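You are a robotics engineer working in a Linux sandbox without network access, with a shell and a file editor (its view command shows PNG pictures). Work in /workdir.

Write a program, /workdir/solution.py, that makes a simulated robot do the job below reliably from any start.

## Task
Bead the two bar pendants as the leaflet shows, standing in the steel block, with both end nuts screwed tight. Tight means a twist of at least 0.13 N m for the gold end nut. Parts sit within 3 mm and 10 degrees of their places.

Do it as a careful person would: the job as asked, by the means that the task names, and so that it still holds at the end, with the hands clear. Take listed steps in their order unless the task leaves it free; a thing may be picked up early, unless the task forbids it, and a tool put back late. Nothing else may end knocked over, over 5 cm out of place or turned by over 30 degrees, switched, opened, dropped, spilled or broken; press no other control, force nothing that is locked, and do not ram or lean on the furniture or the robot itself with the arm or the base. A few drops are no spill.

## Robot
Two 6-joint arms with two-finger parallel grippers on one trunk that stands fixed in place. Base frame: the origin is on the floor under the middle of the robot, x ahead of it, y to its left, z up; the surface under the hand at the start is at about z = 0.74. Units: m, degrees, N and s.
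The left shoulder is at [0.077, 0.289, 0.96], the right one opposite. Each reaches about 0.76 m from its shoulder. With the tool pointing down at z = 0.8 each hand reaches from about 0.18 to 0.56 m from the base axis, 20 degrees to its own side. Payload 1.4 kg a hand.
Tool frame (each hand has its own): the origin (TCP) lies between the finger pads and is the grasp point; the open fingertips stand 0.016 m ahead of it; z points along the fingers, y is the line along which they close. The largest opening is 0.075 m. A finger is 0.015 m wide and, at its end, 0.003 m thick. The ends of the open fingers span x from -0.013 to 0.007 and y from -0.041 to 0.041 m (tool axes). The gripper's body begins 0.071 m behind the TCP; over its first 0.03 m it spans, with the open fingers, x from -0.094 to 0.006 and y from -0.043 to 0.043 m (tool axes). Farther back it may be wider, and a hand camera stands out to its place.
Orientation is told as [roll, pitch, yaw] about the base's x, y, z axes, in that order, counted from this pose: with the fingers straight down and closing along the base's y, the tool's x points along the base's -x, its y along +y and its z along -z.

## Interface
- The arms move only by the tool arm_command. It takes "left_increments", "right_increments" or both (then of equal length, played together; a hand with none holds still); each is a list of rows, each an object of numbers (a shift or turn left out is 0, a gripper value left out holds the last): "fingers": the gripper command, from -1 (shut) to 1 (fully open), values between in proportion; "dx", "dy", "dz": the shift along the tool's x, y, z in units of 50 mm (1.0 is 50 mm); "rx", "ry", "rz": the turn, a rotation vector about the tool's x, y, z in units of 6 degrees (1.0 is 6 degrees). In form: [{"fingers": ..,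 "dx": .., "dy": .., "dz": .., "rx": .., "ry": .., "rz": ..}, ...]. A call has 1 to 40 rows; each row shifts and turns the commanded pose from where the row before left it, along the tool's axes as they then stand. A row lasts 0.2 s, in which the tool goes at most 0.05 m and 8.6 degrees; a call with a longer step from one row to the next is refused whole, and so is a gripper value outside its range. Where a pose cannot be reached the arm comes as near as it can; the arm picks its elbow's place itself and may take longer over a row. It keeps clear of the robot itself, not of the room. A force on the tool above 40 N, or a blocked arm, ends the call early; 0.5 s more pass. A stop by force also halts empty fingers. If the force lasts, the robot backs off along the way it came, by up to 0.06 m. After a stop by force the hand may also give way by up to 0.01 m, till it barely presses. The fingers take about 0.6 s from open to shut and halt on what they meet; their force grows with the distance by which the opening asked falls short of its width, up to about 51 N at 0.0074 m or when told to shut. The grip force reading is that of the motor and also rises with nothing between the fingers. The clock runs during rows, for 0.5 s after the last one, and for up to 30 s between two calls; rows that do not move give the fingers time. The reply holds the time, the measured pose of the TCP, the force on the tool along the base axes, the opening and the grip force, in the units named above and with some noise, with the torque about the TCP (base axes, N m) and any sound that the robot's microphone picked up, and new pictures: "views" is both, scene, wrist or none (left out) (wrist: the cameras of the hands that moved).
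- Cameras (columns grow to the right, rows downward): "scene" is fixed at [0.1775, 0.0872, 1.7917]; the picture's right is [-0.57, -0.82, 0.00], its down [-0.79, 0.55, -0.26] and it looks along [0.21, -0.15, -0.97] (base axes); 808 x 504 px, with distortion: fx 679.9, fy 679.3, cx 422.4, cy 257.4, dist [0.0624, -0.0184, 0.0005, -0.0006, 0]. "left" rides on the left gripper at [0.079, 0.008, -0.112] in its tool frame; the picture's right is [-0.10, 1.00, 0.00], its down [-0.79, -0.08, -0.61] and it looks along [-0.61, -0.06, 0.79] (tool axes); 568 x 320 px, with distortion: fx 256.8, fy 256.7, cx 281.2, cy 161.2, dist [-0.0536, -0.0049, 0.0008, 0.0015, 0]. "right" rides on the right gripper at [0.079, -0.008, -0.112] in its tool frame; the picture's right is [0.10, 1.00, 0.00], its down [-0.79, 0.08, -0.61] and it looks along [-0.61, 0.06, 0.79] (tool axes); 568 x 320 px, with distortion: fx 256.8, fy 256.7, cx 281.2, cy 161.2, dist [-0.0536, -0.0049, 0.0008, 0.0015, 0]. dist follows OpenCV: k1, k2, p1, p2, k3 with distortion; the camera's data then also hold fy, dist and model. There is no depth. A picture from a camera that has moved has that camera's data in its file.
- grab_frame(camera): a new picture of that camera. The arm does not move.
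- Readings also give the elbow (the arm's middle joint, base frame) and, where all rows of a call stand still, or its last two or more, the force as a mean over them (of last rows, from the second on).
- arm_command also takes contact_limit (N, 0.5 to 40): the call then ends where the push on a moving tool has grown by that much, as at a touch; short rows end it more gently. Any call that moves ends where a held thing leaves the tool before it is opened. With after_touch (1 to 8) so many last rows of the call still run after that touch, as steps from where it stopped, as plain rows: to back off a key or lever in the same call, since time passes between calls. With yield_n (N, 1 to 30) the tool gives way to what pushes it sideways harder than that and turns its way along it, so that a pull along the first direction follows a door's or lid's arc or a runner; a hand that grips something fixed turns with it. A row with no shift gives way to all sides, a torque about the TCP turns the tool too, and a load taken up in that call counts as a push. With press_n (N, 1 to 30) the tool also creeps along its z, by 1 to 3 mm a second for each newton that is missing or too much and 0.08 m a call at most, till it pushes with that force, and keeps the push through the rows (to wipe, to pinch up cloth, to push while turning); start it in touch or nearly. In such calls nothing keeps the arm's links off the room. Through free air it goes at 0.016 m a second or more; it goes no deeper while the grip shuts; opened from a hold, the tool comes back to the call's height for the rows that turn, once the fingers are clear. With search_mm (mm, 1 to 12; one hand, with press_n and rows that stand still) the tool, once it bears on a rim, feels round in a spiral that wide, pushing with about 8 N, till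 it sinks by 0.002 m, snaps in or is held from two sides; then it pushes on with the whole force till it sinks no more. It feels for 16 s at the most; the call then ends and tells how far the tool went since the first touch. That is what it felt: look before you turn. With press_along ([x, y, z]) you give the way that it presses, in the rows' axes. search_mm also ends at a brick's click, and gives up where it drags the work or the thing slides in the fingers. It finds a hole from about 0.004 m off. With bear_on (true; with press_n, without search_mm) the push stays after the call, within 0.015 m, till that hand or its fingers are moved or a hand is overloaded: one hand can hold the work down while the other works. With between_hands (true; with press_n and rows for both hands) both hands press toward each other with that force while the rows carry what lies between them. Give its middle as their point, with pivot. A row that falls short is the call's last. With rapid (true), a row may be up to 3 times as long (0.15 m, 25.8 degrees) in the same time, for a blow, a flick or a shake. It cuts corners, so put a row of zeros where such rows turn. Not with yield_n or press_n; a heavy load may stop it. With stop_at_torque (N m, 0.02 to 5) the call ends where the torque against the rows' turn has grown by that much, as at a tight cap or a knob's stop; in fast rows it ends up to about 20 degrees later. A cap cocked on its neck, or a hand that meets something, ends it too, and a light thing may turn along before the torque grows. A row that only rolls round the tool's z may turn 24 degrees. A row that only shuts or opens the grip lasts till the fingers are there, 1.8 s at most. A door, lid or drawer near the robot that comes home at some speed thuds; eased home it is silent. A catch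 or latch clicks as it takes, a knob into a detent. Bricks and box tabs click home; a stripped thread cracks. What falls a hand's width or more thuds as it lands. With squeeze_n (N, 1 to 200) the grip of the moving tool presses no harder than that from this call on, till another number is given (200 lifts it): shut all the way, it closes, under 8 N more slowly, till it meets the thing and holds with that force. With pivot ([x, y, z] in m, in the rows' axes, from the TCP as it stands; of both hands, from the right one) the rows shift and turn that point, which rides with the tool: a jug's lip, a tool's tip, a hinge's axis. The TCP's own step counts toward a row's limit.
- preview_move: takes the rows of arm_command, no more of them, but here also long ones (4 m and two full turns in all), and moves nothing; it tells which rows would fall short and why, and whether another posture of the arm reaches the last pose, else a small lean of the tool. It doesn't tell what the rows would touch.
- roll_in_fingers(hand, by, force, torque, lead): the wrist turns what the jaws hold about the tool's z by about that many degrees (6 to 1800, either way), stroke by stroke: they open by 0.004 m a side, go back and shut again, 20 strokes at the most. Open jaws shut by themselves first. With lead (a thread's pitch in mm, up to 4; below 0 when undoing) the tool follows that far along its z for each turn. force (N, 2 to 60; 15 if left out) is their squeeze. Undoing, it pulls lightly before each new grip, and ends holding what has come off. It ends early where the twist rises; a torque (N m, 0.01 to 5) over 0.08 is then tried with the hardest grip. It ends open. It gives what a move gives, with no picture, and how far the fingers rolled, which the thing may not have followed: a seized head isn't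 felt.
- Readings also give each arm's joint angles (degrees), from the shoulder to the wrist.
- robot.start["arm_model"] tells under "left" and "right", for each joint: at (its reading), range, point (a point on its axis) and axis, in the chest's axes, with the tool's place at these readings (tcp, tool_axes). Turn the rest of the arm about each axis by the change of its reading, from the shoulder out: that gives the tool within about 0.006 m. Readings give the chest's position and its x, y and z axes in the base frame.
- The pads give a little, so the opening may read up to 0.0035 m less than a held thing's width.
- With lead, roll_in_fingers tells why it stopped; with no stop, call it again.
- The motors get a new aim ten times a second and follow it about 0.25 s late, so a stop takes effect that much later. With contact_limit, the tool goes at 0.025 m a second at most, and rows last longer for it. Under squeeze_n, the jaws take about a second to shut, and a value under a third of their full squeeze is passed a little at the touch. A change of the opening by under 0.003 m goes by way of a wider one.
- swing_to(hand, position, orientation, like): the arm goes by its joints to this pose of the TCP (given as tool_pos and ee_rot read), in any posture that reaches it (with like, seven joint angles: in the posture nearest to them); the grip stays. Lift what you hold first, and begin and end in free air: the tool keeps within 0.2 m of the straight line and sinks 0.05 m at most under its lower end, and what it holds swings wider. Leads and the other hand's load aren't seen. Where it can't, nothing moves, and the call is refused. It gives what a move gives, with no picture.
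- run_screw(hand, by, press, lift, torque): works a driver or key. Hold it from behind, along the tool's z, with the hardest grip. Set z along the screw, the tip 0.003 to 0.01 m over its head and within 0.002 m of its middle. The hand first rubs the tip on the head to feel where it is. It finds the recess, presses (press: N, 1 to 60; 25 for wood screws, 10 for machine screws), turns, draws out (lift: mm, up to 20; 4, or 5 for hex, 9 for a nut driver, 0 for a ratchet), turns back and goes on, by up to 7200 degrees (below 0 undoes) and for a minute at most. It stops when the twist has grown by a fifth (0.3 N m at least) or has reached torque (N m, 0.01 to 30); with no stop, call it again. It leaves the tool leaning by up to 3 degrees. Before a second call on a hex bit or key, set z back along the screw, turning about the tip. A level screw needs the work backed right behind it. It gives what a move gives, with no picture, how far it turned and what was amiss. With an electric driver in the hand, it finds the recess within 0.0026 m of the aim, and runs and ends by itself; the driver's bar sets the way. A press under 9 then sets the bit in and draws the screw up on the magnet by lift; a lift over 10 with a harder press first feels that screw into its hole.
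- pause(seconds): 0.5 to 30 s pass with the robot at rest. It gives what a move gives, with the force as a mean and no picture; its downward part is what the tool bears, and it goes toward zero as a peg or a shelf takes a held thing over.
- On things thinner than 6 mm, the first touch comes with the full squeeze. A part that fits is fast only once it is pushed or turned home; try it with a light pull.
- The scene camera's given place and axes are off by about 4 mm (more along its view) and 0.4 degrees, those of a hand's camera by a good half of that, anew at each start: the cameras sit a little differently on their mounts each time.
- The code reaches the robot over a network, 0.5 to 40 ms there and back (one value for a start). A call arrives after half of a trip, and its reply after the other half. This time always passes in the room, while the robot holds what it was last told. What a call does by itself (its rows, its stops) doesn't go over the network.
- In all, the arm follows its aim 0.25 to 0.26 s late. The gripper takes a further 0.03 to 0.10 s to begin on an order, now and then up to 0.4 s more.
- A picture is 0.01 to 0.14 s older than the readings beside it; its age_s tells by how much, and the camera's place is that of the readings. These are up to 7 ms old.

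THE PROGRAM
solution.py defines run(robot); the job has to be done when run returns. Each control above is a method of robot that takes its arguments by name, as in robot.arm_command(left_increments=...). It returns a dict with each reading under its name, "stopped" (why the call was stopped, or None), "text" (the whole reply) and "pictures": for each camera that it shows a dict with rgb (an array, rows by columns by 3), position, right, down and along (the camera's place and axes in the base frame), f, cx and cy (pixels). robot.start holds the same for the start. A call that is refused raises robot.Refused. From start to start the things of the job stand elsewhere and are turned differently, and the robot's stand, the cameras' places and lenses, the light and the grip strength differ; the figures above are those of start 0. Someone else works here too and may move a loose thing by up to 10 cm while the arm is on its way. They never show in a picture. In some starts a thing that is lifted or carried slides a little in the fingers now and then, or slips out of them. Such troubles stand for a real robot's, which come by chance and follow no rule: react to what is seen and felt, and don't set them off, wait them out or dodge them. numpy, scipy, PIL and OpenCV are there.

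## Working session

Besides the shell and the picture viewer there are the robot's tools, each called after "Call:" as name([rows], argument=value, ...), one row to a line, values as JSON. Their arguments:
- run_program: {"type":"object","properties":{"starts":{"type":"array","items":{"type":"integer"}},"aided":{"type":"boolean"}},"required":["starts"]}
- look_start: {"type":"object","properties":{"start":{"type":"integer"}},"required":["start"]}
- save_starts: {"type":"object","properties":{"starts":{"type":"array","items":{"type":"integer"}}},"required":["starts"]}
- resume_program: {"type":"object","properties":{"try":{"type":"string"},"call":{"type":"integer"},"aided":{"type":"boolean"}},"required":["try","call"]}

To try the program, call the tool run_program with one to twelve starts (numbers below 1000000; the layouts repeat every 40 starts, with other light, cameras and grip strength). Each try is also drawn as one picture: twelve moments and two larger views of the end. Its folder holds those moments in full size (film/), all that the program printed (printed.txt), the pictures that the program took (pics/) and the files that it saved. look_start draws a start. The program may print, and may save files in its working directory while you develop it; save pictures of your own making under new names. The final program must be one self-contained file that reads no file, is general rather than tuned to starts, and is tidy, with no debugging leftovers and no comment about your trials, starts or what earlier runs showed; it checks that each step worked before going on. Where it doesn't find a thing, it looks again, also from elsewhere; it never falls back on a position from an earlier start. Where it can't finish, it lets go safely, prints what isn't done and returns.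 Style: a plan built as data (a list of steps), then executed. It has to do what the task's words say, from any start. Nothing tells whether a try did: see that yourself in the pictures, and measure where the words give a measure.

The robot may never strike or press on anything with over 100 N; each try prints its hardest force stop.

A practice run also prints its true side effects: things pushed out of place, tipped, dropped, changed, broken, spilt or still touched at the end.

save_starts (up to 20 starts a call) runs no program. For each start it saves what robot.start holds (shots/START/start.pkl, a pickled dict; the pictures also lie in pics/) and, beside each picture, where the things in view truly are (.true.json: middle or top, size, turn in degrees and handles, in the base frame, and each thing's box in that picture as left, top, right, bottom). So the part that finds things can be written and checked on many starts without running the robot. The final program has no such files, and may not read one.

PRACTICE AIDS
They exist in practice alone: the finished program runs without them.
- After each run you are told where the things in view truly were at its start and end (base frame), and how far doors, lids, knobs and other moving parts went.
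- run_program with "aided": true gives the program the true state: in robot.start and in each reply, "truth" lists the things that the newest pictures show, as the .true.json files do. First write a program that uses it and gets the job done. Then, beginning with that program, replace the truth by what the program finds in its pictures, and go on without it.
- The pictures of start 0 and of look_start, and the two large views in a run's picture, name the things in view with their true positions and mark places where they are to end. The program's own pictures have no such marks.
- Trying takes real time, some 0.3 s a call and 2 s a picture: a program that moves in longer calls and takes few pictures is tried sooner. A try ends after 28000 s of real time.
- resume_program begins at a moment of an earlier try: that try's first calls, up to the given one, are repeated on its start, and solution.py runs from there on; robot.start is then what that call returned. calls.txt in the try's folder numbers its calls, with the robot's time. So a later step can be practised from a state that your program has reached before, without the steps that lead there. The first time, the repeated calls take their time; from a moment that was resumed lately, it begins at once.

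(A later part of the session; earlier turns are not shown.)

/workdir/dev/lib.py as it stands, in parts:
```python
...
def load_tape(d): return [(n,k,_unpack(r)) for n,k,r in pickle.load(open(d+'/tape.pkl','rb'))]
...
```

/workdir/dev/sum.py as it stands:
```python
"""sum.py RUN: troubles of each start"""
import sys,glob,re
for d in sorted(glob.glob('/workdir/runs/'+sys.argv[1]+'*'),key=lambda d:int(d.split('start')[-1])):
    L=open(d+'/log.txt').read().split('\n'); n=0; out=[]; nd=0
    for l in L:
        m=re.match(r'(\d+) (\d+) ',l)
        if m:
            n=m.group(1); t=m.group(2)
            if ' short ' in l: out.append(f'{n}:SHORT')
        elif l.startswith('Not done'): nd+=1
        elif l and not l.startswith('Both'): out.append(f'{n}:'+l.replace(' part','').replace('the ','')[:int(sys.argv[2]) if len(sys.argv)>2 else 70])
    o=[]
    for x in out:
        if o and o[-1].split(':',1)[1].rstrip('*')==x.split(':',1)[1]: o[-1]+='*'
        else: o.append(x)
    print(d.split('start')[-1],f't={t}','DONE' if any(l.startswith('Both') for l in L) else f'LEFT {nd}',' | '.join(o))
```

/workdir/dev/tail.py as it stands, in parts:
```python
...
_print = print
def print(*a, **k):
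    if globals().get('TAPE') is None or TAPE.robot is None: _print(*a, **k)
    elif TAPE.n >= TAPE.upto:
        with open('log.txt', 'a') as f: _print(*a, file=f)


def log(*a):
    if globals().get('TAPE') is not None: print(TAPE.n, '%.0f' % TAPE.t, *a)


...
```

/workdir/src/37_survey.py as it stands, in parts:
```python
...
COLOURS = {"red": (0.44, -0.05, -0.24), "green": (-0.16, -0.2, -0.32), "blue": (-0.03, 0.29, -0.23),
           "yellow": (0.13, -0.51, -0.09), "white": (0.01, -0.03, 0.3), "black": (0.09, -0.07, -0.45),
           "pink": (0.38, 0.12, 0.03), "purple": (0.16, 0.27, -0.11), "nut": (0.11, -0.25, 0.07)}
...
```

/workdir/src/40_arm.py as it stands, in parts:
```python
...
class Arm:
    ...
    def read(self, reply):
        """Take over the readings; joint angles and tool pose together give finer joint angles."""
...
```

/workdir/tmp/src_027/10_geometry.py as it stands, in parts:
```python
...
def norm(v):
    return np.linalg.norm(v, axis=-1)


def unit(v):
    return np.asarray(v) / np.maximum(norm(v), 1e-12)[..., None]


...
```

```bash
cd /workdir; cat dev/lib.py dev/build.py dev/holds.py dev/downs.py dev/ed.py; ls dev
```

```text
import sys,glob,pickle
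sys.path.insert(0,'/workdir/dev')
for _f in sorted(glob.glob('/workdir/src/*.py')): exec(compile(open(_f).read(),_f,'exec'))
_main=globals().get('run')
exec(open('/workdir/dev/tail.py').read())
run=_main
def last_run(start=None): return sorted(glob.glob('/workdir/runs/*_start%s'%('*' if start is None else start)))[-1]
def load_tape(d): return [(n,k,_unpack(r)) for n,k,r in pickle.load(open(d+'/tape.pkl','rb'))]
def crop(rgb,uv,h=40,S=4,flip=False):
    M=np.float32([[1/S,0,uv[0]-h+.5/S],[0,1/S,uv[1]-h+.5/S]])
    im=cv2.warpAffine(np.ascontiguousarray(rgb[...,::-1]),M,(2*h*S,2*h*S),flags=cv2.INTER_CUBIC|cv2.WARP_INVERSE_MAP)
    return im[::-1,::-1].copy() if flip else im
def sheet(ims,n,name='/workdir/tmp/a.png'):
    ims=list(ims)+[ims[0]*0]*(-len(ims)%n); cv2.imwrite(name,np.vstack([np.hstack(ims[i:i+n]) for i in range(0,len(ims),n)]))
def label(im,t): cv2.putText(im,str(t),(3,14),0,.45,(0,255,0),1,cv2.LINE_AA); return im
def scatter(x,y,cols=None,size=420,title=''):
    x=np.array(x,float);y=np.array(y,float); im=np.full((size,size,3),255,np.uint8)
    def sc(v): lo,hi=v.min(),v.max(); hi+=1e-9; return lo,hi,40+(v-lo)/(hi-lo)*(size-55)
    a,b,u=sc(x); c,d,w=sc(y)
    for t in np.linspace(0,1,5):
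        k=int(40+t*(size-55)); cv2.line(im,(k,0),(k,size),(225,)*3); cv2.line(im,(0,size-k),(size,size-k),(225,)*3)
        cv2.putText(im,'%.3g'%(a+t*(b-a)),(k-18,size-8),0,.35,(0,0,0)); cv2.putText(im,'%.3g'%(c+t*(d-c)),(0,size-k),0,.35,(0,0,0))
    for i in range(len(x)): cv2.circle(im,(int(u[i]),size-int(w[i])),3,(0,0,0) if cols is None else tuple(int(t) for t in cols[i]),-1)
    cv2.putText(im,title,(50,12),0,.45,(0,0,0)); return im
def overlay(view,pts,centre=None,h=20,S=10,flip=True,stretch=False):
    uv=view.project(pts); c=uv.mean(0) if centre is None else np.array(centre,float)
    im=crop(view.rgb,c,h,S)
    if stretch: im=((im-float(im.min()))/(float(im.max())-im.min())*255).astype(np.uint8)
    for u in (uv-c+h)*S-.5: cv2.circle(im,(int(u[0]*4),int(u[1]*4)),5,(0,255,0),-1,cv2.LINE_AA,2)
    return im[::-1,::-1].copy() if flip else im
def replay(exp,tape,upto=None):
    """runs an experiment file on a tape, offline"""
    global TAPE
    TAPE=Tape(None,tape+'/tape.pkl',upto); exec(open(exp).read(),globals())
    try: run(TAPE)
    except ReplayEnd as e: _print(e)
def rerun(d,patch=None,quiet=True):
    """replays a run offline with the solution.py that it ran; returns its globals"""
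    s=open(d+'/solution.py').read(); G={'__name__':'x'}; exec(compile(s,'old','exec'),G)
    if quiet: G['print']=lambda *a,**k:None
    if patch: patch(G)
    G['TAPE']=G['Tape'](None,d+'/tape.pkl')
    try: G['MAIN'](G['TAPE'])
    except BaseException as e: _print('  end:',repr(e)[:100])
    return G
"""build.py [final] | [experiment.py] [tape upto]"""
import sys,glob
def source(): return '\n\n'.join(open(f).read().rstrip('\n')+'\n' for f in sorted(glob.glob('/workdir/src/*.py')))
if __name__=='__main__':
    a=sys.argv[1:]; s=source()
    if a[:1]!=['final']:
        if a and a[0].endswith('.py'): s+='\n\n'+open(a.pop(0)).read()
        s+='\nMAIN = run\nRESUME = %r\n'%((a[0],int(a[1])) if a else (),)+open('/workdir/dev/tail.py').read()
    compile(s,'solution.py','exec'); open('/workdir/solution.py','w').write(s)
"""holds.py RUN: true place of the held part in the tool frame (through the program's calibration) at each measure_hold"""
exec(open('/workdir/dev/lib.py').read())
def collect(d):
    rows=[]
    def patch(G):
        J=G['Job']; m0=J.measure_hold
        def mh(self,view):
            before=self.hold.point; m0(self,view); T=G['TAPE']
            allt=[t for n,k,r in T.log[:40] for t in r.get('truth') or []]
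            B=np.array([t for t in allt if 'board' in t['name']][0]['centre'])*[1,1,0]
            arm=self.arm; p,R=arm.pose; nm=self.hold.part.name
            c=[t for t in T.truth if nm in t['name'].split()]
            if not c: return
            w=[self.fixtures.board.point(np.array(t['centre'])-B) for t in c]; k=int(np.argmin([norm(x-p) for x in w]))
            true=w[k]-(0.0215*R@self.hold.axis if nm=='bar' else 0)
            v=view.at(*arm.mount)
            rows.append(dict(run=d,n=T.n,name=nm,hand=arm.hand,before=before,est=self.hold.point,axis=self.hold.axis,true=(true-p)@R,tilt=c[k]['tilt'],yaw=c[k]['yaw'],R=R,p=p,id=id(self.hold.part),located=view.located,opening=arm.opening,
                 view=dict(rgb=cv2.imencode('.png',v.rgb)[1],p=v.p,R=v.R,f=v.f,c=v.c,dist=v.dist,opening=arm.opening)))
        J.measure_hold=mh
    rerun(d,patch); return rows
if __name__=='__main__':
    for d in sorted(glob.glob('/workdir/runs/'+sys.argv[1]+'*')):
        if len(sys.argv)>2 and int(d[-1])%2!=int(sys.argv[2]): continue
        pickle.dump(collect(d),open(d+'/holds.pkl','wb'))
"""downs.py RUN [v]: every descent onto a rod: estimate against truth"""
exec(open('/workdir/dev/lib.py').read())
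import re
def downs(d):
    T=pickle.load(open(d+'/tape.pkl','rb')); out=[]; over=False; tries=0
    for l in open(d+'/log.txt'):
        w=l.split()
        if '=====' in l: name,side=w[4],w[5]
        if ' grip ' in l: over=False; tries=0; hand='left' if ' left ' in l else 'right'; gl=re.findall(r'\[(.*?)\]',l)[1]
        if ' over ' in l: over=True; n0=int(w[0]); ov=np.array(re.findall(r'\[(.*?)\]',l)[0].split(),float)
        if ' down ' in l and over and 'put' not in l:
            n=int(w[0]); e,lag=[np.array(x.split(),float) for x in re.findall(r'\[(.*?)\]',l)]
            def rel(n):
                t=T[n][2]['truth']; blk=[x for x in t if 'block' in x['name']]
                if not blk: return None
                tip=np.array(blk[0]['centre'])*[1,1,0]+[0,SLOT_Y[side],.84]
                c=[x for x in t if name in x['name'].split()]
                if not c: return None
                c=min(c,key=lambda x:norm(np.array(x['centre'])-tip-[0,0,.008])); bars=[x for x in t if 'bar' in x['name']]
                return (np.array(c['centre'])-tip)*1e3-[0,0,8 if name=='nut' else 6],c['tilt'],min(bars,key=lambda x:norm(np.array(x['centre'])-tip))['tilt'] if bars else -1
            out.append(dict(n=n,name=name,side=side,hand=hand,tries=tries,e=e,lag=lag,true=rel(n),before=rel(n-1),calls=n-n0,over=ov,true_over=rel(n0),q=np.array(T[n][2][hand+'_joint angles']),gl=gl)); tries+=1; over=False
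    return out
if __name__=='__main__':
  for d in sorted(glob.glob('/workdir/runs/'+sys.argv[1]+'*')):
    D=downs(d)
    if len(sys.argv)>2:
        for o in D: _print(o['n'],o['name'],o['hand'][0],o['tries'],'calls',o['calls'],'est',o['e'].round(1),'true',*o['true'] or '','before',*(o['before'] or [''])[:1],'over',o['over'][2],o['true_over'] and o['true_over'][0][2].round(),'lag',o['lag'][1],'q3',o['q'][3])
    else: _print(d[-3:],*[f"{o['name'][:2]}{o['hand'][0]}{o['side'][0].upper()}{-o['e'][2]:.1f}" if o['tries']==0 else f"/{-o['e'][2]:.1f}" for o in D])
def sub(f,a,b,n=1):
    f='/workdir/'+f; s=open(f).read(); assert a in s,(f,a); open(f,'w').write(s.replace(a,b) if n==0 else s.replace(a,b,n))
def span(f,a,b,new):
    """replace from the start of a up to (not including) b; b=None: to the end"""
    f='/workdir/'+f; s=open(f).read(); i=s.index(a); j=len(s) if b is None else s.index(b,i+1); open(f,'w').write(s[:i]+new+s[j:])
bias.py
build.py
downs.py
ds.py
ed.py
fits.py
holds.py
layouts.pkl
lib.py
plan.py
poses.py
strip.py
sum.py
sv.py
svl.py
tail.py
```

```bash
cd /workdir; cat > tmp/h.py <<'E'
exec(open('/workdir/dev/lib.py').read())
rows=[r for f in sorted(glob.glob('/workdir/runs/028*/holds.pkl')) for r in pickle.load(open(f,'rb'))]
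last=None
for r in rows:
    if r['name']=='bar': continue
    new=(r['run'],r['id'])!=last; last=(r['run'],r['id'])
    if new: _print(); _print(r['run'][-3:],r['n'],r['name'][:3],r['hand'][0],end=' ')
    up=r['R'][2]; fw=unit(np.cross(up,[0,1,0]))
    e=(r['est']-r['true'])*1e3
    _print('(%.1f %.1f %.1f t%d)'%(e@fw,e[1],e@up,r['tilt']),end=' ')
E
python3 tmp/h.py | cut -c1-230 | head -90; ls runs/028*/holds.pkl | wc -l
```

```text
121 87 red r (-4.6 1.0 -3.6 t1) (-23.8 0.3 22.1 t6) 
121 165 gre l (-0.2 0.9 0.3 t1) (-0.4 -0.4 0.7 t0) (-0.2 -0.5 0.3 t1) 
122 66 red l (0.0 1.2 0.1 t0) (0.6 0.1 -0.5 t1) 
122 78 red l (0.6 1.2 0.2 t0) (0.1 -0.1 0.1 t0) 
122 96 gre l (0.6 -2.4 0.0 t0) (-0.1 0.7 0.9 t1) 
124 70 red l (-1.8 -3.3 0.3 t0) (0.4 0.1 1.2 t1) (-0.0 0.3 0.8 t1) (-0.4 -0.1 1.1 t2) (0.2 -0.1 0.8 t3) 
124 108 gre l (-0.3 0.4 0.1 t0) (-0.1 0.3 1.4 t1) 
124 124 whi l (1.1 1.2 0.1 t0) (-2.5 -3.3 0.5 t1) 
125 67 red l (-0.9 0.9 -0.1 t0) (-1.3 0.3 -0.4 t0) (-0.6 0.1 0.4 t1) (-0.5 0.3 -0.2 t1) (-0.0 0.8 -0.2 t1) (-0.7 -0.1 -0.1 t1) (-0.4 0.9 0.5 t1) (-0.7 0.9 -0.0 t1) (1.4 0.8 -2.2 t2) (-0.9 0.5 -0.7 t0) 
125 148 red r (-0.7 0.5 -0.4 t0) (-0.4 -0.0 -0.5 t1) 
125 168 gre l (-0.3 0.7 0.1 t0) (-0.7 -0.4 0.2 t1) (-0.2 -0.1 0.1 t0) (-0.2 0.7 0.7 t1) 
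127 67 red r (-0.8 0.0 -0.6 t1) (-1.3 0.8 -0.1 t0) 
127 84 gre r (-1.3 0.1 -0.7 t1) (-0.9 0.8 -0.2 t0) 
131 65 red r (-1.8 0.1 -1.2 t0) (-1.0 0.7 0.4 t1) 
134 67 red l (-1.8 0.4 -0.6 t0) (-0.9 0.8 -0.3 t1) 
134 85 gre l (-1.2 0.2 -0.7 t0) (-0.3 -0.3 0.4 t1) 
134 108 whi l (0.3 0.5 0.4 t90) (0.1 -0.6 0.6 t24) 
134 122 whi r (-2.5 -0.0 -0.7 t1) (-1.5 0.7 -0.7 t1) 
134 155 blu r (-0.3 0.7 -0.8 t0) (-0.3 0.0 -0.6 t0) 
134 168 blu r (-1.8 0.2 -1.5 t177) (-2.0 0.6 0.0 t178) 
134 189 bla l (-1.2 0.1 -1.1 t1) (-0.4 0.1 -0.2 t1) 
134 207 yel l (0.2 0.8 0.4 t0) (-0.6 0.8 0.1 t1) 
8
```

```bash
cd /workdir; python3 dev/downs.py 028; python3 dev/sum.py 028 | cut -c1-200 | head -70
```

```text
121 rerL4.3 grlR2.6 /5.4
122 relL4.7 grlR6.0
124 relL2.7 /-0.2 /1.6 /4.6 grlR4.3
125 relL2.1 /1.3 /2.8 /0.3 /0.8 /0.4 /0.9 /0.7 rerL5.6 grlR2.4 /2.5 /5.1
127 rerL3.4 grrR5.6
131 rerL3.3
133 rerL2.7 /2.1 /4.3 grrR4.4 whrL4.0 blrR2.1 /3.2 blrL3.0 yerR2.3 /2.0 /0.9 /1.0 /1.0 /1.6 /2.2 /1.6 yerR5.3 whrL0.2 /0.6 /0.6 /1.4 /3.4
134 relL5.8 grlR4.9 whrL3.5 blrR4.8 bllL7.4 yelR5.2
136
140 rerL3.9 grlR5.2
145 rerL0.7 /3.4 grrR4.1 whrL3.9
157 relL5.3 grrR5.6 whrL7.1 bllR3.8 bllL2.5 /2.7 /5.3 yerR6.6 whrL4.2 blrR6.6 nurL5.0 nurR4.8
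121 t=746 LEFT 10 128:string green (right): green is not where it was seen | 202:string white (left): white is not where it was seen*****
122 t=657 LEFT 10 112:string white (left): white is not where it was seen*****
124 t=622 LEFT 10 134:string white (left): white is not where it was seen*****
125 t=830 LEFT 10 117:string red (left): red did not go on | 223:string white (left): white is not where it was seen*****
127 t=576 LEFT 10 100:string white (left): white is not where it was seen*****
131 t=554 LEFT 11 83:string green (right): green is not where it was seen*****
133 t=1488 LEFT 6 139:string blue (right): blue is not where it was seen* | 310:!!!! stopped 311 stopped in row 28 (left hand): arm was blocked (forea | 311:SHORT | 311:string yellow (right): left arm
134 t=830 LEFT 6 217:string white (left): white is not where it was seen*****
136 t=526 LEFT 12 31:SHORT | 58:string red (left): red is not where it was seen*****
140 t=858 LEFT 10 100:string white (left): white is not where it was seen*****
145 t=791 LEFT 10 142:string white (left): white is not in its place | 169:string white (left): white is not where it was seen****
157 t=1596 DONE 91:string green (right): fingertips did not meet surface | 115:string green (right): green is not where it was seen | 132:SHORT | 132:string green (right): left arm was stopped on its 
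```

```bash
cd /workdir; python3 dev/downs.py 028_start125 v | cut -c1-200; python3 dev/downs.py 028_start133 v | cut -c1-200; python3 dev/downs.py 028_start157 v | cut -c1-200
```

```text
76 red l 0 calls 8 est [-0.7  1.1 -2.1] true [-1.  1. -2.] 1 0 before [1. 0. 6.] over 11.63 12.0 lag 1.2 q3 56.1
80 red l 1 calls 3 est [ 0.5 -0.  -1.3] true [ 1. -1. -1.] 1 0 before [ 2. -2.  7.] over 7.37 7.0 lag 1.3 q3 56.7
90 red l 2 calls 9 est [-0.2  0.8 -2.8] true [-2.  1. -3.] 1 1 before [-1.  1.  4.] over 6.76 7.0 lag 0.94 q3 56.5
96 red l 3 calls 5 est [ 0.4 -1.3 -0.3] true [-3.  2. -1.] 1 0 before [-2.  2.  5.] over 4.81 5.0 lag 1.16 q3 56.6
100 red l 4 calls 3 est [ 1.9 -1.3 -0.8] true [ 4. -4. -1.] 1 1 before [ 4. -4.  7.] over 9.94 10.0 lag 1.26 q3 56.5
107 red l 5 calls 6 est [ 0.3 -0.2 -0.4] true [-3.  1. -1.] 2 0 before [-2.  0.  7.] over 8.46 8.0 lag 1.19 q3 56.5
112 red l 6 calls 4 est [-0.3  0.2 -1. ] true [-3.  5. -1.] 3 1 before [-3.  4.  5.] over 4.96 5.0 lag 1.13 q3 56.7
117 red l 7 calls 4 est [ 0.4  0.1 -0.7] true [-3.  1.  2.] 1 0 before [-2.  0.  8.] over 6.84 9.0 lag 1.27 q3 57.2
153 red r 0 calls 4 est [-1.4 -1.2 -5.6] true [-2.  0. -6.] 1 1 before [0. 1. 6.] over 13.47 14.0 lag 0.58 q3 90.1
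187 green l 0 calls 16 est [-1.   2.1 -2.4] true [-1.  0. -2.] 0 0 before [-1.  0. -2.] over 17.18 17.0 lag 0.8 q3 43.2
200 green l 1 calls 10 est [-0.   0.2 -2.6] true [ 0. -1. -2.] 0 0 before [ 0. -1. -2.] over 6.06 6.0 lag 1.07 q3 45.3
207 green l 2 calls 4 est [-0.3  0.5 -5.1] true [-1.  0. -5.] 0 0 before [-1.  0. -5.] over 6.68 6.0 lag 0.66 q3 45.7
77 red r 0 calls 6 est [-0.6 -0.5 -2.7] true [-1. -0. -2.] 1 0 before [ 0. -0.  5.] over 14.38 15.0 lag 1.0 q3 86.6
85 red r 1 calls 7 est [-0.8 -0.2 -2.1] true [ 1. -0. -2.] 1 0 before [2. 1. 7.] over 7.92 8.0 lag 1.05 q3 86.6
90 red r 2 calls 4 est [-2.  -0.9 -4.3] true [-4. -2. -4.] 1 3 before [ 0. -0.  8.] over 10.22 10.0 lag 0.8 q3 86.8
110 green r 0 calls 7 est [-1.4 -0.3 -4.4] true [-2.  0. -5.] 1 1 before [1. 1. 6.] over 13.93 14.0 lag 0.76 q3 94.3
131 white r 0 calls 6 est [-0.8 -0.7 -4. ] true [-1. -1. -5.] 1 0 before [ 1. -0.  5.] over 13.52 14.0 lag 0.8 q3 86.3
250 blue r 0 calls 4 est [-0.5 -0.2 -2.1] true [-1.  0. -2.] 1 0 before [0. 0. 3.] over 14.29 14.0 lag 1.01 q3 94.3
254 blue r 1 calls 3 est [-0.6 -0.4 -3.2] true [ 1.  0. -3.] 1 0 before [3. 1. 7.] over 11.03 11.0 lag 0.86 q3 94.3
288 black r 0 calls 5 est [-0.6 -0.2 -3. ] true [-2. -0. -3.] 1 1 before [0. 1. 6.] over 13.45 14.0 lag 0.97 q3 86.9
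358 yellow r 0 calls 5 est [-1.1  1.8 -2.3] true [-1.  2. -3.] 1 1 before [2. 1. 5.] over 13.8 14.0 lag 1.13 q3 95.0
366 yellow r 1 calls 7 est [-1.4  0.8 -2. ] true [ 0.  2. -2.] 3 1 before [2. 1. 5.] over 8.32 8.0 lag 1.24 q3 96.8
375 yellow r 2 calls 8 est [-0.8  1.  -0.9] true [-3.  1. -1.] 8 0 before [-1.  1.  6.] over 10.49 10.0 lag 1.37 q3 98.4
385 yellow r 3 calls 9 est [ 1.3  2.9 -1. ] true [ 1.  4. -1.] 13 1 before [1. 3. 3.] over 9.47 9.0 lag 1.23 q3 100.0
395 yellow r 4 calls 9 est [-0.3  2.  -1. ] true [ 1.  4. -1.] 17 0 before [2. 4. 6.] over 12.2 12.0 lag 1.21 q3 101.5
404 yellow r 5 calls 8 est [ 0.4  1.5 -1.6] true [-4.  2. -2.] 20 0 before [-3.  2.  4.] over 11.08 10.0 lag 1.18 q3 103.1
413 yellow r 6 calls 8 est [-1.8  1.9 -2.2] true [-3.  5. -3.] 24 0 before [-1.  5.  6.] over 10.67 10.0 lag 1.08 q3 104.3
423 yellow r 7 calls 9 est [-3.   1.8 -1.6] true [-4.  3. -3.] 29 0 before [-1.  3.  6.] over 11.87 11.0 lag 1.31 q3 105.6
471 yellow r 0 calls 8 est [-2.6  1.8 -5.3] true [-3.  2. -6.] 4 2 before [0. 2. 2.] over 13.1 13.0 lag 0.95 q3 96.6
494 white r 0 calls 8 est [-1.4  2.8 -0.2] true [-1.  4. -1.] 3 0 before [1. 2. 2.] over 13.7 13.0 lag 1.41 q3 88.0
504 white r 1 calls 9 est [-1.4  3.3 -0.6] true [ 0.  5. -1.] 8 0 before [2. 3. 2.] over 9.49 9.0 lag 1.34 q3 89.5
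513 white r 2 calls 8 est [-1.9  2.8 -0.6] true [-3.  3. -1.] 13 0 before [-1.  3.  5.] over 9.48 9.0 lag 1.32 q3 91.3
525 white r 3 calls 11 est [-1.2  3.5 -1.4] true [-1.  6. -2.] 20 0 before [1. 4. 5.] over 9.57 9.0 lag 1.26 q3 93.0
535 white r 4 calls 9 est [-2.4  2.2 -3.4] true [ 0.  6. -5.] 25 2 before [3. 6. 7.] over 9.68 9.0 lag 1.05 q3 94.5
76 red l 0 calls 3 est [-1.3  1.2 -5.3] true [-1.  0. -6.] 1 1 before [ 1. -2.  5.] over 14.33 14.0 lag 0.85 q3 76.2
180 green r 0 calls 4 est [-1.4 -1.3 -5.6] true [-2. -2. -6.] 2 2 before [ 0. -1.  4.] over 12.04 12.0 lag 0.58 q3 110.5
199 white r 0 calls 5 est [-1.8 -1.4 -7.1] true [-3. -1. -7.] 2 2 before [0. 1. 4.] over 13.57 14.0 lag 0.33 q3 105.6
292 blue l 0 calls 16 est [ 0.  -0.3 -3.8] true [-1. -1. -4.] 1 0 before [-1. -1. -4.] over 8.98 9.0 lag 0.84 q3 49.1
312 black l 0 calls 4 est [-0.7 -0.2 -2.5] true [-1.  0. -4.] 1 0 before [ 0. -1.  5.] over 12.25 12.0 lag 1.0 q3 77.2
317 black l 1 calls 4 est [-0.1  0.2 -2.7] true [ 0. -2. -3.] 0 1 before [ 1. -3.  5.] over 6.96 7.0 lag 1.08 q3 77.5
321 black l 2 calls 3 est [-1.5  1.  -5.3] true [-2.  1. -5.] 1 1 before [ 0. -2.  6.] over 8.15 8.0 lag 0.63 q3 77.8
354 yellow r 0 calls 4 est [-1.8 -0.8 -6.6] true [-2. -1. -7.] 2 1 before [1. 0. 3.] over 12.33 12.0 lag 0.46 q3 115.9
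373 white r 0 calls 3 est [-0.8 -0.3 -4.2] true [-1. -1. -4.] 1 0 before [0. 0. 3.] over 12.87 13.0 lag 0.7 q3 106.8
392 blue r 0 calls 5 est [-1.3 -0.2 -6.6] true [-1.  0. -7.] 2 0 before [1. 1. 3.] over 11.73 12.0 lag 0.39 q3 115.8
419 nut r 0 calls 8 est [-1.6 -0.5 -5. ] true [-2. -1. -5.] 1 1 before [-1. -1.  3.] over 12.0 12.0 lag 0.71 q3 105.3
549 nut r 0 calls 8 est [-0.1 -0.4 -4.8] true [-1. -1. -5.] 1 0 before [ 1. -1.  4.] over 10.71 11.0 lag 0.72 q3 115.8
```

```bash
cd /workdir; grep -n -E "^ *(1[12][0-9]|13[0-9]|14[0-2]) " runs/028_start145/log.txt | cut -c1-170 | grep -v "line up" | head -50; cat dev/strip.py; ls runs/028*/holds.pkl | wc -l
```

```text
150:111 217 look r True 95/107
151:111 217 sighted white [ 0.01 -0.44  0.  ] 0.67 [594.65  12.02 746.  ]
152:111 217 colour white [ 0.02 -0.02  0.15] 1.1 (np.float64(1.1), 'white')
153:111 217 resting 2.2 1.88
158:121 229     down [-1.55 -0.21 -2.65] [-0.04  0.73  0.2  -0.11 -0.05  0.07]
159:123 231 touch 2.8
160:126 234 look r True 101/101
161:126 234 sighted white [0.21 0.15 0.  ] 0.49 [594.86  12.16 746.  ]
162:126 234 colour white [ 0.02 -0.02 -0.02] 4.7 (np.float64(4.7), 'white')
163:126 234 off [ 0.9  -0.19  0.47]
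164:127 236 shut 13.4
165:131 240 look r True 80/81
166:131 240 hold [ 1.49 -0.   13.2 ] [ 0.88  0.   -0.47] 0.33
167:132 243 look r True 200/201
168:132 243 hold [ 4.45  0.12 11.58] [ 2.96  0.12 -1.62] 0.42
169:132 243 rod [0.62 1.18 0.  ] 0.68
170:132 243   over [-3.35 -0.71 16.55]
175:136 248     down [-0.07 -0.14 -3.87] [-0.01  0.77 -0.07  0.16 -0.01 -0.04]
176:137 250 lowered [-0.23  0.35 -0.55]
177:140 254 look r True 218/222
178:140 254 on bar white [-3.86 -2.36  0.  ] 0.17
179:141 256 look r True 169/190
180:141 256 on bar white [-1.9  -4.01  0.  ] 0.24
181:142 260 look r True 262/266
182:142 260 on bar white [-2.1  -1.18  0.  ] 0.19
184:142 260 ===== string white left 1
"""strip.py run from [to] [h S n dy]: crops around the fingertips"""
import sys
exec(open('/workdir/dev/lib.py').read())
a=sys.argv[1:]; d=a[0] if '/' in a[0] else sorted(glob.glob('/workdir/runs/'+a[0]+'*'))[-1]
v=[int(x) for x in a[1:]]; v+= [0,9999,36,4,5,0][len(v):]
T=load_tape(d); ims=[]
for i,(n,k,r) in enumerate(T):
    if v[0]<=i<=v[1] and r.get('pictures'):
        for h,p in r['pictures'].items():
            if h=='scene': continue
            ims.append(label(crop(p['rgb'],(280,125-v[5]),v[2],v[3],True) if v[2] else np.ascontiguousarray(p['rgb'][::-1,::-1,::-1]),f'{i} {h[0]}'))
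sheet(ims,v[4])
8
```

```bash
cd /workdir; python3 dev/strip.py 028_start145 126 140 40 5 4 -10; python3 - <<'E'
exec(open('/workdir/dev/lib.py').read())
T=load_tape('/workdir/runs/028_start145')
for i in range(126,141):
    n,k,r=T[i]
    t=[x for x in r.get('truth') or [] if 'white' in x['name']]
    t=min(t,key=lambda x:norm(np.array(x['centre'])-r['right_tool_pos'])) if t else None
    _print(i,n,r['right_opening'],r['right_grip_force'],np.round(r['right_tool_pos'],3),t and (t['centre'],t['tilt']),r['stopped'])
E
```

```text
126 arm_command 0.0273 0.1 [0.59 0.01 0.76] ([0.593, 0.001, 0.746], 0) None
127 arm_command 0.0134 13.9 [0.59 0.01 0.76] ([0.592, 0.001, 0.747], 0) None
128 arm_command 0.0134 14.8 [0.59 0.01 0.79] ([0.594, 0.002, 0.776], 1) None
129 arm_command 0.0134 14.3 [0.59 0.01 0.79] ([0.593, 0.001, 0.773], 0) None
130 arm_command 0.0134 14.4 [0.59 0.01 0.79] ([0.593, 0.001, 0.773], 0) None
131 arm_command 0.0134 14.7 [0.59 0.01 0.79] ([0.593, 0.001, 0.773], 0) None
132 arm_command 0.0133 14.2 [0.43 0.04 0.88] ([0.437, 0.036, 0.86], 1) None
133 arm_command 0.0133 14.3 [0.43 0.04 0.88] ([0.441, 0.041, 0.862], 2) None
134 arm_command 0.0133 14.2 [0.43 0.04 0.87] ([0.439, 0.039, 0.85], 1) None
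135 arm_command 0.0133 14.2 [0.43 0.04 0.87] ([0.44, 0.04, 0.851], 1) None
136 arm_command 0.0133 14.2 [0.43 0.04 0.86] ([0.438, 0.039, 0.839], 0) None
137 arm_command 0.0133 14.4 [0.43 0.04 0.83] ([0.438, 0.038, 0.811], 0) None
138 arm_command 0.0133 14.2 [0.43 0.04 0.83] ([0.438, 0.038, 0.811], 0) None
139 arm_command 0.024 0.1 [0.43 0.04 0.83] ([0.497, 0.124, 0.757], 90) None
140 arm_command 0.024 0.0 [0.43 0.04 0.87] ([0.497, 0.124, 0.757], 90) None
```

View /workdir/tmp/a.png

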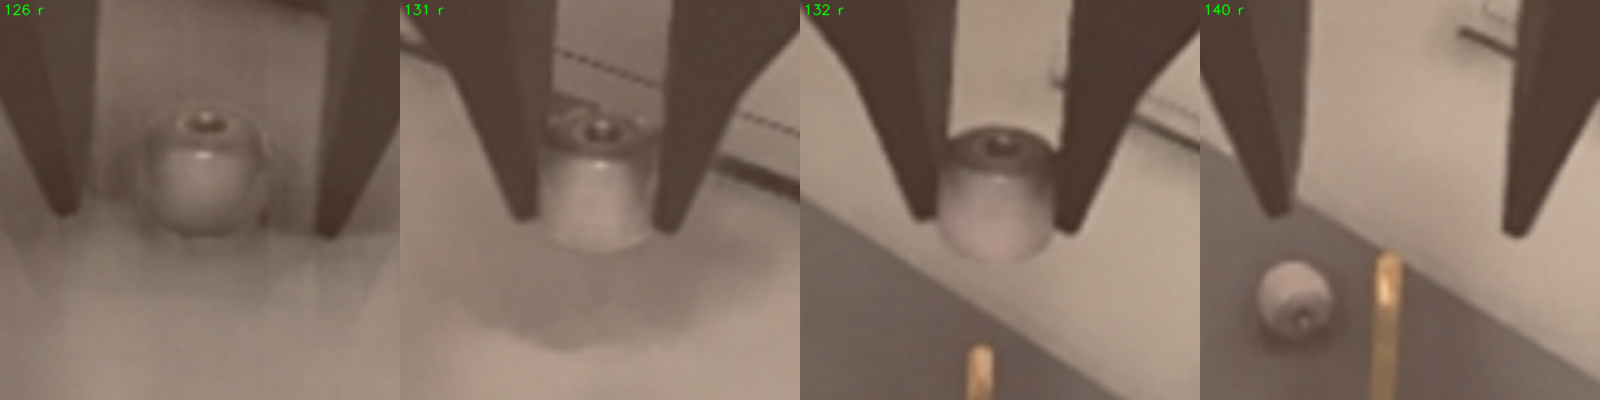

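```bash
cd /workdir; python3 - <<'E'
exec(open('/workdir/dev/lib.py').read())
T=load_tape('/workdir/runs/028_start145')
for i in (105,107,132,136,137,140):
    n,k,r=T[i]
    _print(i,r['right_tool_pos'],r['right_ee_rot'],r['right_joint angles'])
    for x in r.get('truth') or []:
        if any(w in x['name'] for w in ('bar','block','white','green')): _print('   ',x['name'],x['centre'],x['tilt'],x['yaw'])
E
grep -n -E " (grip|hold|rod|over|down|lowered) " runs/028_start145/log.txt | cut -c1-150 | tail -32
```

```text
105 [0.4279, -0.0337, 0.8314] [2.8, -21.8, 29.3] [35.2, 35.9, 0.0, 92.0, 30.1, 89.4, 5.4]
    gold pendant bar [0.435, 0.035, 0.802] 0 -90.0
    white bead [0.598, -0.098, 0.746] 0 -109.0
    white bead [0.593, 0.001, 0.746] 0 50.0
    gold pendant bar [0.434, -0.036, 0.802] 1 -90.0
    green bead [0.434, -0.036, 0.816] 1 115.0
    steel beading block [0.435, 0.0, 0.763] 0 -90.0
107 [0.4271, -0.0335, 0.8308] [2.7, -21.8, 29.4] [35.3, 35.8, 0.0, 92.3, 29.9, 89.5, 5.5]
    gold pendant bar [0.435, 0.035, 0.802] 0 -90.0
    white bead [0.598, -0.098, 0.746] 0 -109.0
    white bead [0.593, 0.001, 0.746] 0 50.0
    gold pendant bar [0.435, -0.036, 0.802] 0 -90.0
    green bead [0.435, -0.035, 0.791] 0 112.0
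    steel beading block [0.435, 0.0, 0.763] 0 -90.0
132 [0.4282, 0.0377, 0.8795] [3.7, -29.9, 35.4] [41.9, 35.5, 0.0, 83.4, 31.0, 89.6, 5.6]
    gold pendant bar [0.435, 0.035, 0.802] 0 -90.0
    white bead [0.598, -0.098, 0.746] 0 -109.0
    white bead [0.437, 0.036, 0.86] 1 63.0
    gold pendant bar [0.435, -0.036, 0.802] 0 -90.0
    green bead [0.435, -0.035, 0.791] 0 112.0
    steel beading block [0.435, 0.0, 0.763] 0 -90.0
136 [0.4301, 0.0406, 0.8588] [4.0, -29.2, 35.5] [41.8, 38.2, 0.0, 83.7, 28.7, 89.1, 5.6]
    gold pendant bar [0.433, 0.034, 0.802] 3 -90.0
    white bead [0.598, -0.098, 0.746] 0 -109.0
    white bead [0.438, 0.039, 0.839] 0 63.0
    gold pendant bar [0.435, -0.036, 0.802] 0 -90.0
    green bead [0.435, -0.035, 0.791] 0 112.0
    steel beading block [0.435, 0.0, 0.763] 0 -90.0
137 [0.4297, 0.0415, 0.8311] [3.8, -29.2, 35.4] [42.0, 40.5, 0.0, 86.3, 23.8, 89.4, 5.8]
    gold pendant bar [0.433, 0.033, 0.802] 5 -90.0
    white bead [0.598, -0.098, 0.746] 0 -109.0
    white bead [0.438, 0.038, 0.811] 0 63.0
    gold pendant bar [0.435, -0.036, 0.802] 0 -90.0
    green bead [0.435, -0.035, 0.791] 0 112.0
    steel beading block [0.435, 0.0, 0.763] 0 -90.0
140 [0.4321, 0.0386, 0.8655] [3.6, -29.1, 35.4] [41.6, 37.9, 0.0, 82.5, 30.4, 89.5, 5.5]
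    gold pendant bar [0.435, 0.035, 0.802] 0 -90.0
    white bead [0.598, -0.098, 0.746] 0 -109.0
    white bead [0.497, 0.124, 0.757] 90 157.0
    gold pendant bar [0.435, -0.036, 0.802] 0 -90.0
    green bead [0.435, -0.035, 0.791] 0 112.0
    steel beading block [0.435, 0.0, 0.763] 0 -90.0
106:82 174     down [-0.14 -0.29 -0.66] [-0.07  1.18 -0.05  0.05 -0.01 -0.1 ]
108:83 176 hold [ 1.06  0.13 13.08] [-0.23  0.    0.09] 0.66
109:83 176 rod [0.09 0.45 0.  ] 0.66
110:83 176   over [1.75 2.53 8.31]
115:87 180     down [-1.44 -0.63 -3.35] [-0.02  0.85 -0.1  -0.04 -0.09 -0.01]
116:88 182 lowered [-1.26  0.02  0.98]
120:91 185 grip green [416.18 123.24 756.  ] right [46. 21.] [ 1.    0.   13.07] True
127:96 194     down [-0.53  0.63 -0.23] [ 0.06  1.14 -0.06  0.15 -0.11 -0.01]
135:99 199 hold [ 0.01  0.88 13.41] [-0.82  0.88  0.3 ] 0.55
137:100 202 hold [-0.1   0.25 13.45] [-0.12 -0.62  0.05] 0.62
138:100 202 rod [ 0. -0.  0.] 0.71
139:100 202   over [ 1.11  2.2  15.37]
144:104 207     down [-1.2  -0.44 -4.1 ] [-0.02  0.86 -0.25  0.3  -0.03 -0.02]
145:105 208 lowered [-0.52 -0.19  1.73]
149:108 212 grip white [594.64  12.45 746.  ] right [31. 28.] [ 1.31  0.   13.3 ] True
158:121 229     down [-1.55 -0.21 -2.65] [-0.04  0.73  0.2  -0.11 -0.05  0.07]
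166:131 240 hold [ 1.49 -0.   13.2 ] [ 0.88  0.   -0.47] 0.33
168:132 243 hold [ 4.45  0.12 11.58] [ 2.96  0.12 -1.62] 0.42
169:132 243 rod [0.62 1.18 0.  ] 0.68
170:132 243   over [-3.35 -0.71 16.55]
175:136 248     down [-0.07 -0.14 -3.87] [-0.01  0.77 -0.07  0.16 -0.01 -0.04]
176:137 250 lowered [-0.23  0.35 -0.55]
199:160 303 grip white [494.96 132.86 756.  ] left [-29.  21.] [ 1.    0.   13.07] True
210:168 334 grip white [494.26 133.   757.39] left [-105.   38.] [ 1.72  0.   11.62] False
230:183 399 grip white [494.46 132.9  756.  ] left [-28.  21.] [ 1.    0.   13.07] True
241:192 437 grip white [494.1  132.97 757.39] left [-105.   38.] [ 1.72  0.   11.62] False
263:213 528 grip white [495.09 134.4  756.  ] left [-14.  21.] [ 1.    0.   13.07] True
274:222 567 grip white [494.14 133.9  757.39] left [-105.   38.] [ 1.72  0.   11.62] False
294:241 632 grip white [495.55 133.94 756.  ] left [-14.  21.] [ 1.    0.   13.07] True
305:250 670 grip white [494.19 133.81 757.39] left [-105.   38.] [ 1.72  0.   11.62] False
325:269 735 grip white [495.09 133.4  756.  ] left [-13.  21.] [ 1.    0.   13.07] True
336:278 772 grip white [494.27 133.72 757.39] left [-105.   38.] [ 1.72  0.   11.62] False
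```

```bash
cd /workdir; cat > tmp/h2.py <<'E'
import re,glob,numpy as np
for d in sorted(glob.glob('/workdir/runs/028*')):
    out=[]
    for l in open(d+'/log.txt'):
        if ' grip ' in l: out.append('| '+l.split()[3][:3])
        if ' hold ' in l and '[' in l:
            a,b=[np.array(x.split(),float) for x in re.findall(r'\[(.*?)\]',l)]
            out.append('%.1f(%.0f)'%(np.sign(b[0])*np.hypot(b[0],b[2]),100*float(l.split()[-1])))
    print(d[-3:],*out)
E
python3 tmp/h2.py; ls runs/028*/holds.pkl | wc -l
```

```text
121 | bar -1.0(30) 0.4(30) | bar -1.0(33) 0.1(36) | red | red -4.1(49) -0.1(47) | gre | gre -0.1(63) -0.1(64) -0.1(61) | whi | whi | whi | whi | whi | whi
122 | bar -0.5(27) 0.5(30) | bar -0.5(30) 0.1(30) | red -0.2(62) 0.0(71) | red 0.0(58) 0.0(57) | gre 0.0(55) 0.1(60) | whi | whi | whi | whi | whi | whi | whi | whi
124 | bar -0.6(26) 0.1(28) | bar 0.1(30) -0.5(33) | red 0.7(94) 0.0(105) 0.0(105) -0.2(103) 0.0(103) | gre 1.1(100) -0.1(97) | whi 0.0(61) -0.1(75) | whi | whi | whi | whi | whi | whi
125 | bar -0.3(31) -0.5(28) | bar 0.5(30) -0.7(28) | red -0.6(99) 0.0(101) 0.1(94) 0.0(97) 0.0(89) 0.0(96) 0.0(101) -0.1(90) 0.0(87) 0.0(91) | red -0.8(77) 0.2(91) | gre -0.6(64) 0.0(63) 0.0(63) 0.0(63) | whi | whi | whi | whi | whi | whi | whi
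127 | bar -0.4(35) -0.2(32) | bar 0.5(33) -0.6(32) | red -1.0(56) 0.1(64) | gre -0.7(55) 0.0(66) | whi | whi | whi | whi | whi | whi
131 | bar -0.6(32) -0.2(28) | bar -0.5(32) 0.2(32) | red -1.2(93) 0.2(90) | gre | gre | gre | gre | gre | gre
133 | bar -0.2(27) -0.1(27) | bar 0.0(30) 0.1(32) | red -0.4(66) 0.1(80) 0.0(78) 0.0(80) | gre -0.5(60) 0.2(85) | whi -0.5(64) 0.1(76) | blu | blu | blu | blu -3.5(63) -0.1(60) | blu -0.9(57) 0.0(84) 0.0(84) | bla -1.4(63) 0.0(53) | bla -0.6(63) 0.1(79) | yel -0.7(65) -0.1(56) | yel | yel 0.1(75) -0.1(84) 0.0(84) 0.0(84) 0.0(83) -0.5(83) 0.3(80) 0.0(80) 0.0(80) -0.1(72) | yel 0.0(67) 0.4(80) | whi 0.9(75) 0.1(69) 0.0(82) 0.0(82) 0.0(81) -0.3(74) | whi | whi | whi | whi | whi | whi | whi
134 | bar -0.9(28) -0.1(32) | bar -0.9(26) 0.5(30) | red -1.6(100) -0.1(102) | gre -0.9(88) 0.0(99) | whi | whi -2.0(68) -0.3(82) | whi -1.5(41) 0.6(62) | blu -0.7(75) -0.4(92) | blu -1.8(60) -0.2(65) | bla -0.9(89) -0.1(88) | yel 0.1(98) 0.0(100) | whi | whi | whi | whi | whi | whi
136 | bar -0.3(28) -0.6(29) | bar 0.0(27) 0.0(31) | red | red | red | red | red | red
140 | bar -0.1(25) 0.1(25) | bar 0.4(27) -0.5(30) | red -1.0(54) 0.4(62) | gre -0.7(99) 0.0(100) | whi | whi | whi 0.0(48) -1.1(47) | whi | whi | whi | whi -0.2(68) 0.1(68) | whi | whi | whi | whi | whi | whi | whi | whi
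145 | bar -0.4(25) -0.1(25) | bar -0.4(29) 0.3(31) | red 0.6(57) -0.1(65) -0.2(66) | gre -0.9(55) -0.1(62) | whi 1.0(33) 3.4(42) | whi | whi | whi | whi | whi | whi | whi | whi | whi | whi
157 | bar 0.0(28) -0.5(26) | bar 0.1(26) -0.2(32) | red -0.1(91) 0.0(97) | gre | gre | gre | gre -0.5(65) 0.0(77) | gre -0.5(78) 0.1(80) | whi -0.3(78) 0.1(75) | blu | blu | blu 2.0(50) -0.3(66) | blu 0.4(102) 0.0(102) | bla -0.6(93) 0.0(63) 0.0(63) 0.0(64) | yel | yel -0.8(57) 0.0(59) | whi -3.2(41) 0.1(68) | blu -0.6(71) 0.2(77) | nut | nut -0.7(53) 0.1(53) | nut | nut -1.1(40) 1.0(36) | nut | nut -0.8(44) 7.2(34) | nut | nut -0.5(53) 0.1(46)
8
```

```bash
cd /workdir; cat > tmp/c.py <<'E'
exec(open('/workdir/dev/lib.py').read())
import re,collections
D=collections.defaultdict(list)
for d in sorted(glob.glob('/workdir/runs/028*')):
    touch=False; seen=set()
    for l in open(d+'/log.txt'):
        if ' grip ' in l: touch=False
        if ' touch ' in l: touch=True
        if ' colour ' in l:
            nm=l.split()[3]; c=np.array(re.findall(r'\[(.*?)\]',l)[0].split(),float)
            key=(nm,touch,tuple(np.round(c/0.04)))
            if key not in seen: D[nm,touch].append(c)
            seen.add(key)
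SH=np.array([.12,-.06,-.9])
def mis(c,name):
    u=np.array(COLOURS[name]); s=np.linspace(0,.65,14)[:,None]
    return ((((1-s)*u+s*SH-c)/([0.04,0.04,0.15]+abs(u)*[.15,.15,0]))**2).sum(1).min()
for k in sorted(D):
    a=np.array(D[k]); own=np.array([mis(c,k[0]) for c in a]); oth=np.array([[mis(c,n) for n in COLOURS] for c in a])
    _print(k,len(a),'own max %.1f'%own.max(),'own-best max %.1f'%(own-oth.min(1)).max(),'accepted as:',{n:int((oth[:,i]<12).sum()) for i,n in enumerate(COLOURS) if n!=k[0] and (oth[:,i]<12).any()}, 'rel8:',{n:int((oth[:,i]<oth.min(1)+8).sum()) for i,n in enumerate(COLOURS) if n!=k[0] and (oth[:,i]<oth.min(1)+8).any()})
E
python3 tmp/c.py
```

```text
('black', False) 3 own max 0.2 own-best max 0.0 accepted as: {'red': 3, 'green': 3, 'blue': 3, 'yellow': 3, 'white': 3, 'pink': 3, 'purple': 3, 'nut': 3} rel8: {'red': 3, 'green': 3, 'blue': 3, 'yellow': 3, 'white': 3, 'pink': 3, 'purple': 3, 'nut': 3}
('black', True) 4 own max 0.9 own-best max 0.0 accepted as: {'red': 4, 'green': 4, 'blue': 4, 'yellow': 4, 'white': 4, 'pink': 4, 'purple': 4, 'nut': 4} rel8: {'red': 4, 'green': 4, 'blue': 4, 'yellow': 4, 'white': 4, 'pink': 4, 'purple': 4, 'nut': 4}
('blue', False) 11 own max 1.0 own-best max 0.0 accepted as: {'yellow': 1, 'pink': 2, 'purple': 10, 'nut': 1} rel8: {'pink': 1, 'purple': 9}
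('blue', True) 10 own max 1.6 own-best max 0.5 accepted as: {'red': 3, 'green': 4, 'yellow': 5, 'white': 3, 'black': 4, 'pink': 6, 'purple': 10, 'nut': 5} rel8: {'red': 1, 'green': 2, 'yellow': 4, 'white': 2, 'black': 2, 'pink': 5, 'purple': 10, 'nut': 3}
('green', False) 17 own max 1.9 own-best max 0.0 accepted as: {'red': 1, 'yellow': 1, 'black': 1, 'nut': 1} rel8: {}
('green', True) 14 own max 2.3 own-best max 0.0 accepted as: {'red': 7, 'blue': 7, 'yellow': 9, 'white': 5, 'black': 9, 'pink': 5, 'purple': 5, 'nut': 9} rel8: {'red': 4, 'blue': 4, 'yellow': 8, 'white': 4, 'black': 6, 'pink': 1, 'purple': 1, 'nut': 8}
('nut', False) 11 own max 1.1 own-best max 0.0 accepted as: {'yellow': 11} rel8: {'yellow': 10}
('nut', True) 3 own max 0.8 own-best max 0.0 accepted as: {'yellow': 3} rel8: {'yellow': 3}
('red', False) 14 own max 1.9 own-best max 0.0 accepted as: {'pink': 14} rel8: {'pink': 12}
('red', True) 14 own max 1.7 own-best max 0.0 accepted as: {'yellow': 1, 'black': 1, 'pink': 14, 'purple': 1, 'nut': 1} rel8: {'pink': 14, 'purple': 1}
('white', False) 67 own max 24.9 own-best max 18.4 accepted as: {'red': 12, 'green': 13, 'blue': 13, 'yellow': 12, 'black': 36, 'pink': 17, 'purple': 13, 'nut': 48} rel8: {'red': 6, 'green': 5, 'blue': 5, 'yellow': 7, 'black': 15, 'pink': 7, 'purple': 5, 'nut': 36}
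('white', True) 34 own max 1.5 own-best max 0.3 accepted as: {'red': 24, 'green': 26, 'blue': 26, 'yellow': 25, 'black': 29, 'pink': 26, 'purple': 25, 'nut': 31} rel8: {'red': 6, 'green': 15, 'blue': 12, 'yellow': 11, 'black': 26, 'pink': 20, 'purple': 11, 'nut': 26}
('yellow', False) 6 own max 1.7 own-best max 0.0 accepted as: {'nut': 2} rel8: {}
('yellow', True) 5 own max 0.6 own-best max 0.0 accepted as: {'nut': 4} rel8: {'nut': 3}
```

```bash
cd /workdir; cat >> tmp/c.py <<'E'
for c in D['white',False]:
    if mis(c,'white')>4: _print(c,round(mis(c,'white'),1))
E
python3 tmp/c.py | tail -4; grep -n "colour white" runs/028*/log.txt | awk '{print $1,$5,$6,$7,$8}' | grep -E "0\.(1[5-9]|2)[0-9]* +-?0\.[0-9]+ +-?0" | head; ls runs/028*/holds.pkl | wc -l
```

```text
('yellow', False) 6 own max 1.7 own-best max 0.0 accepted as: {'nut': 2} rel8: {}
('yellow', True) 5 own max 0.6 own-best max 0.0 accepted as: {'nut': 4} rel8: {'nut': 3}
[-0.03 -0.07  0.55] 4.5
[ 0.25 -0.12 -0.08] 24.9
runs/028_start133/log.txt:709:639 [ 0.25 -0.12 -0.08]
runs/028_start133/log.txt:734:675 [ 0.25 -0.12 -0.07]
8
```

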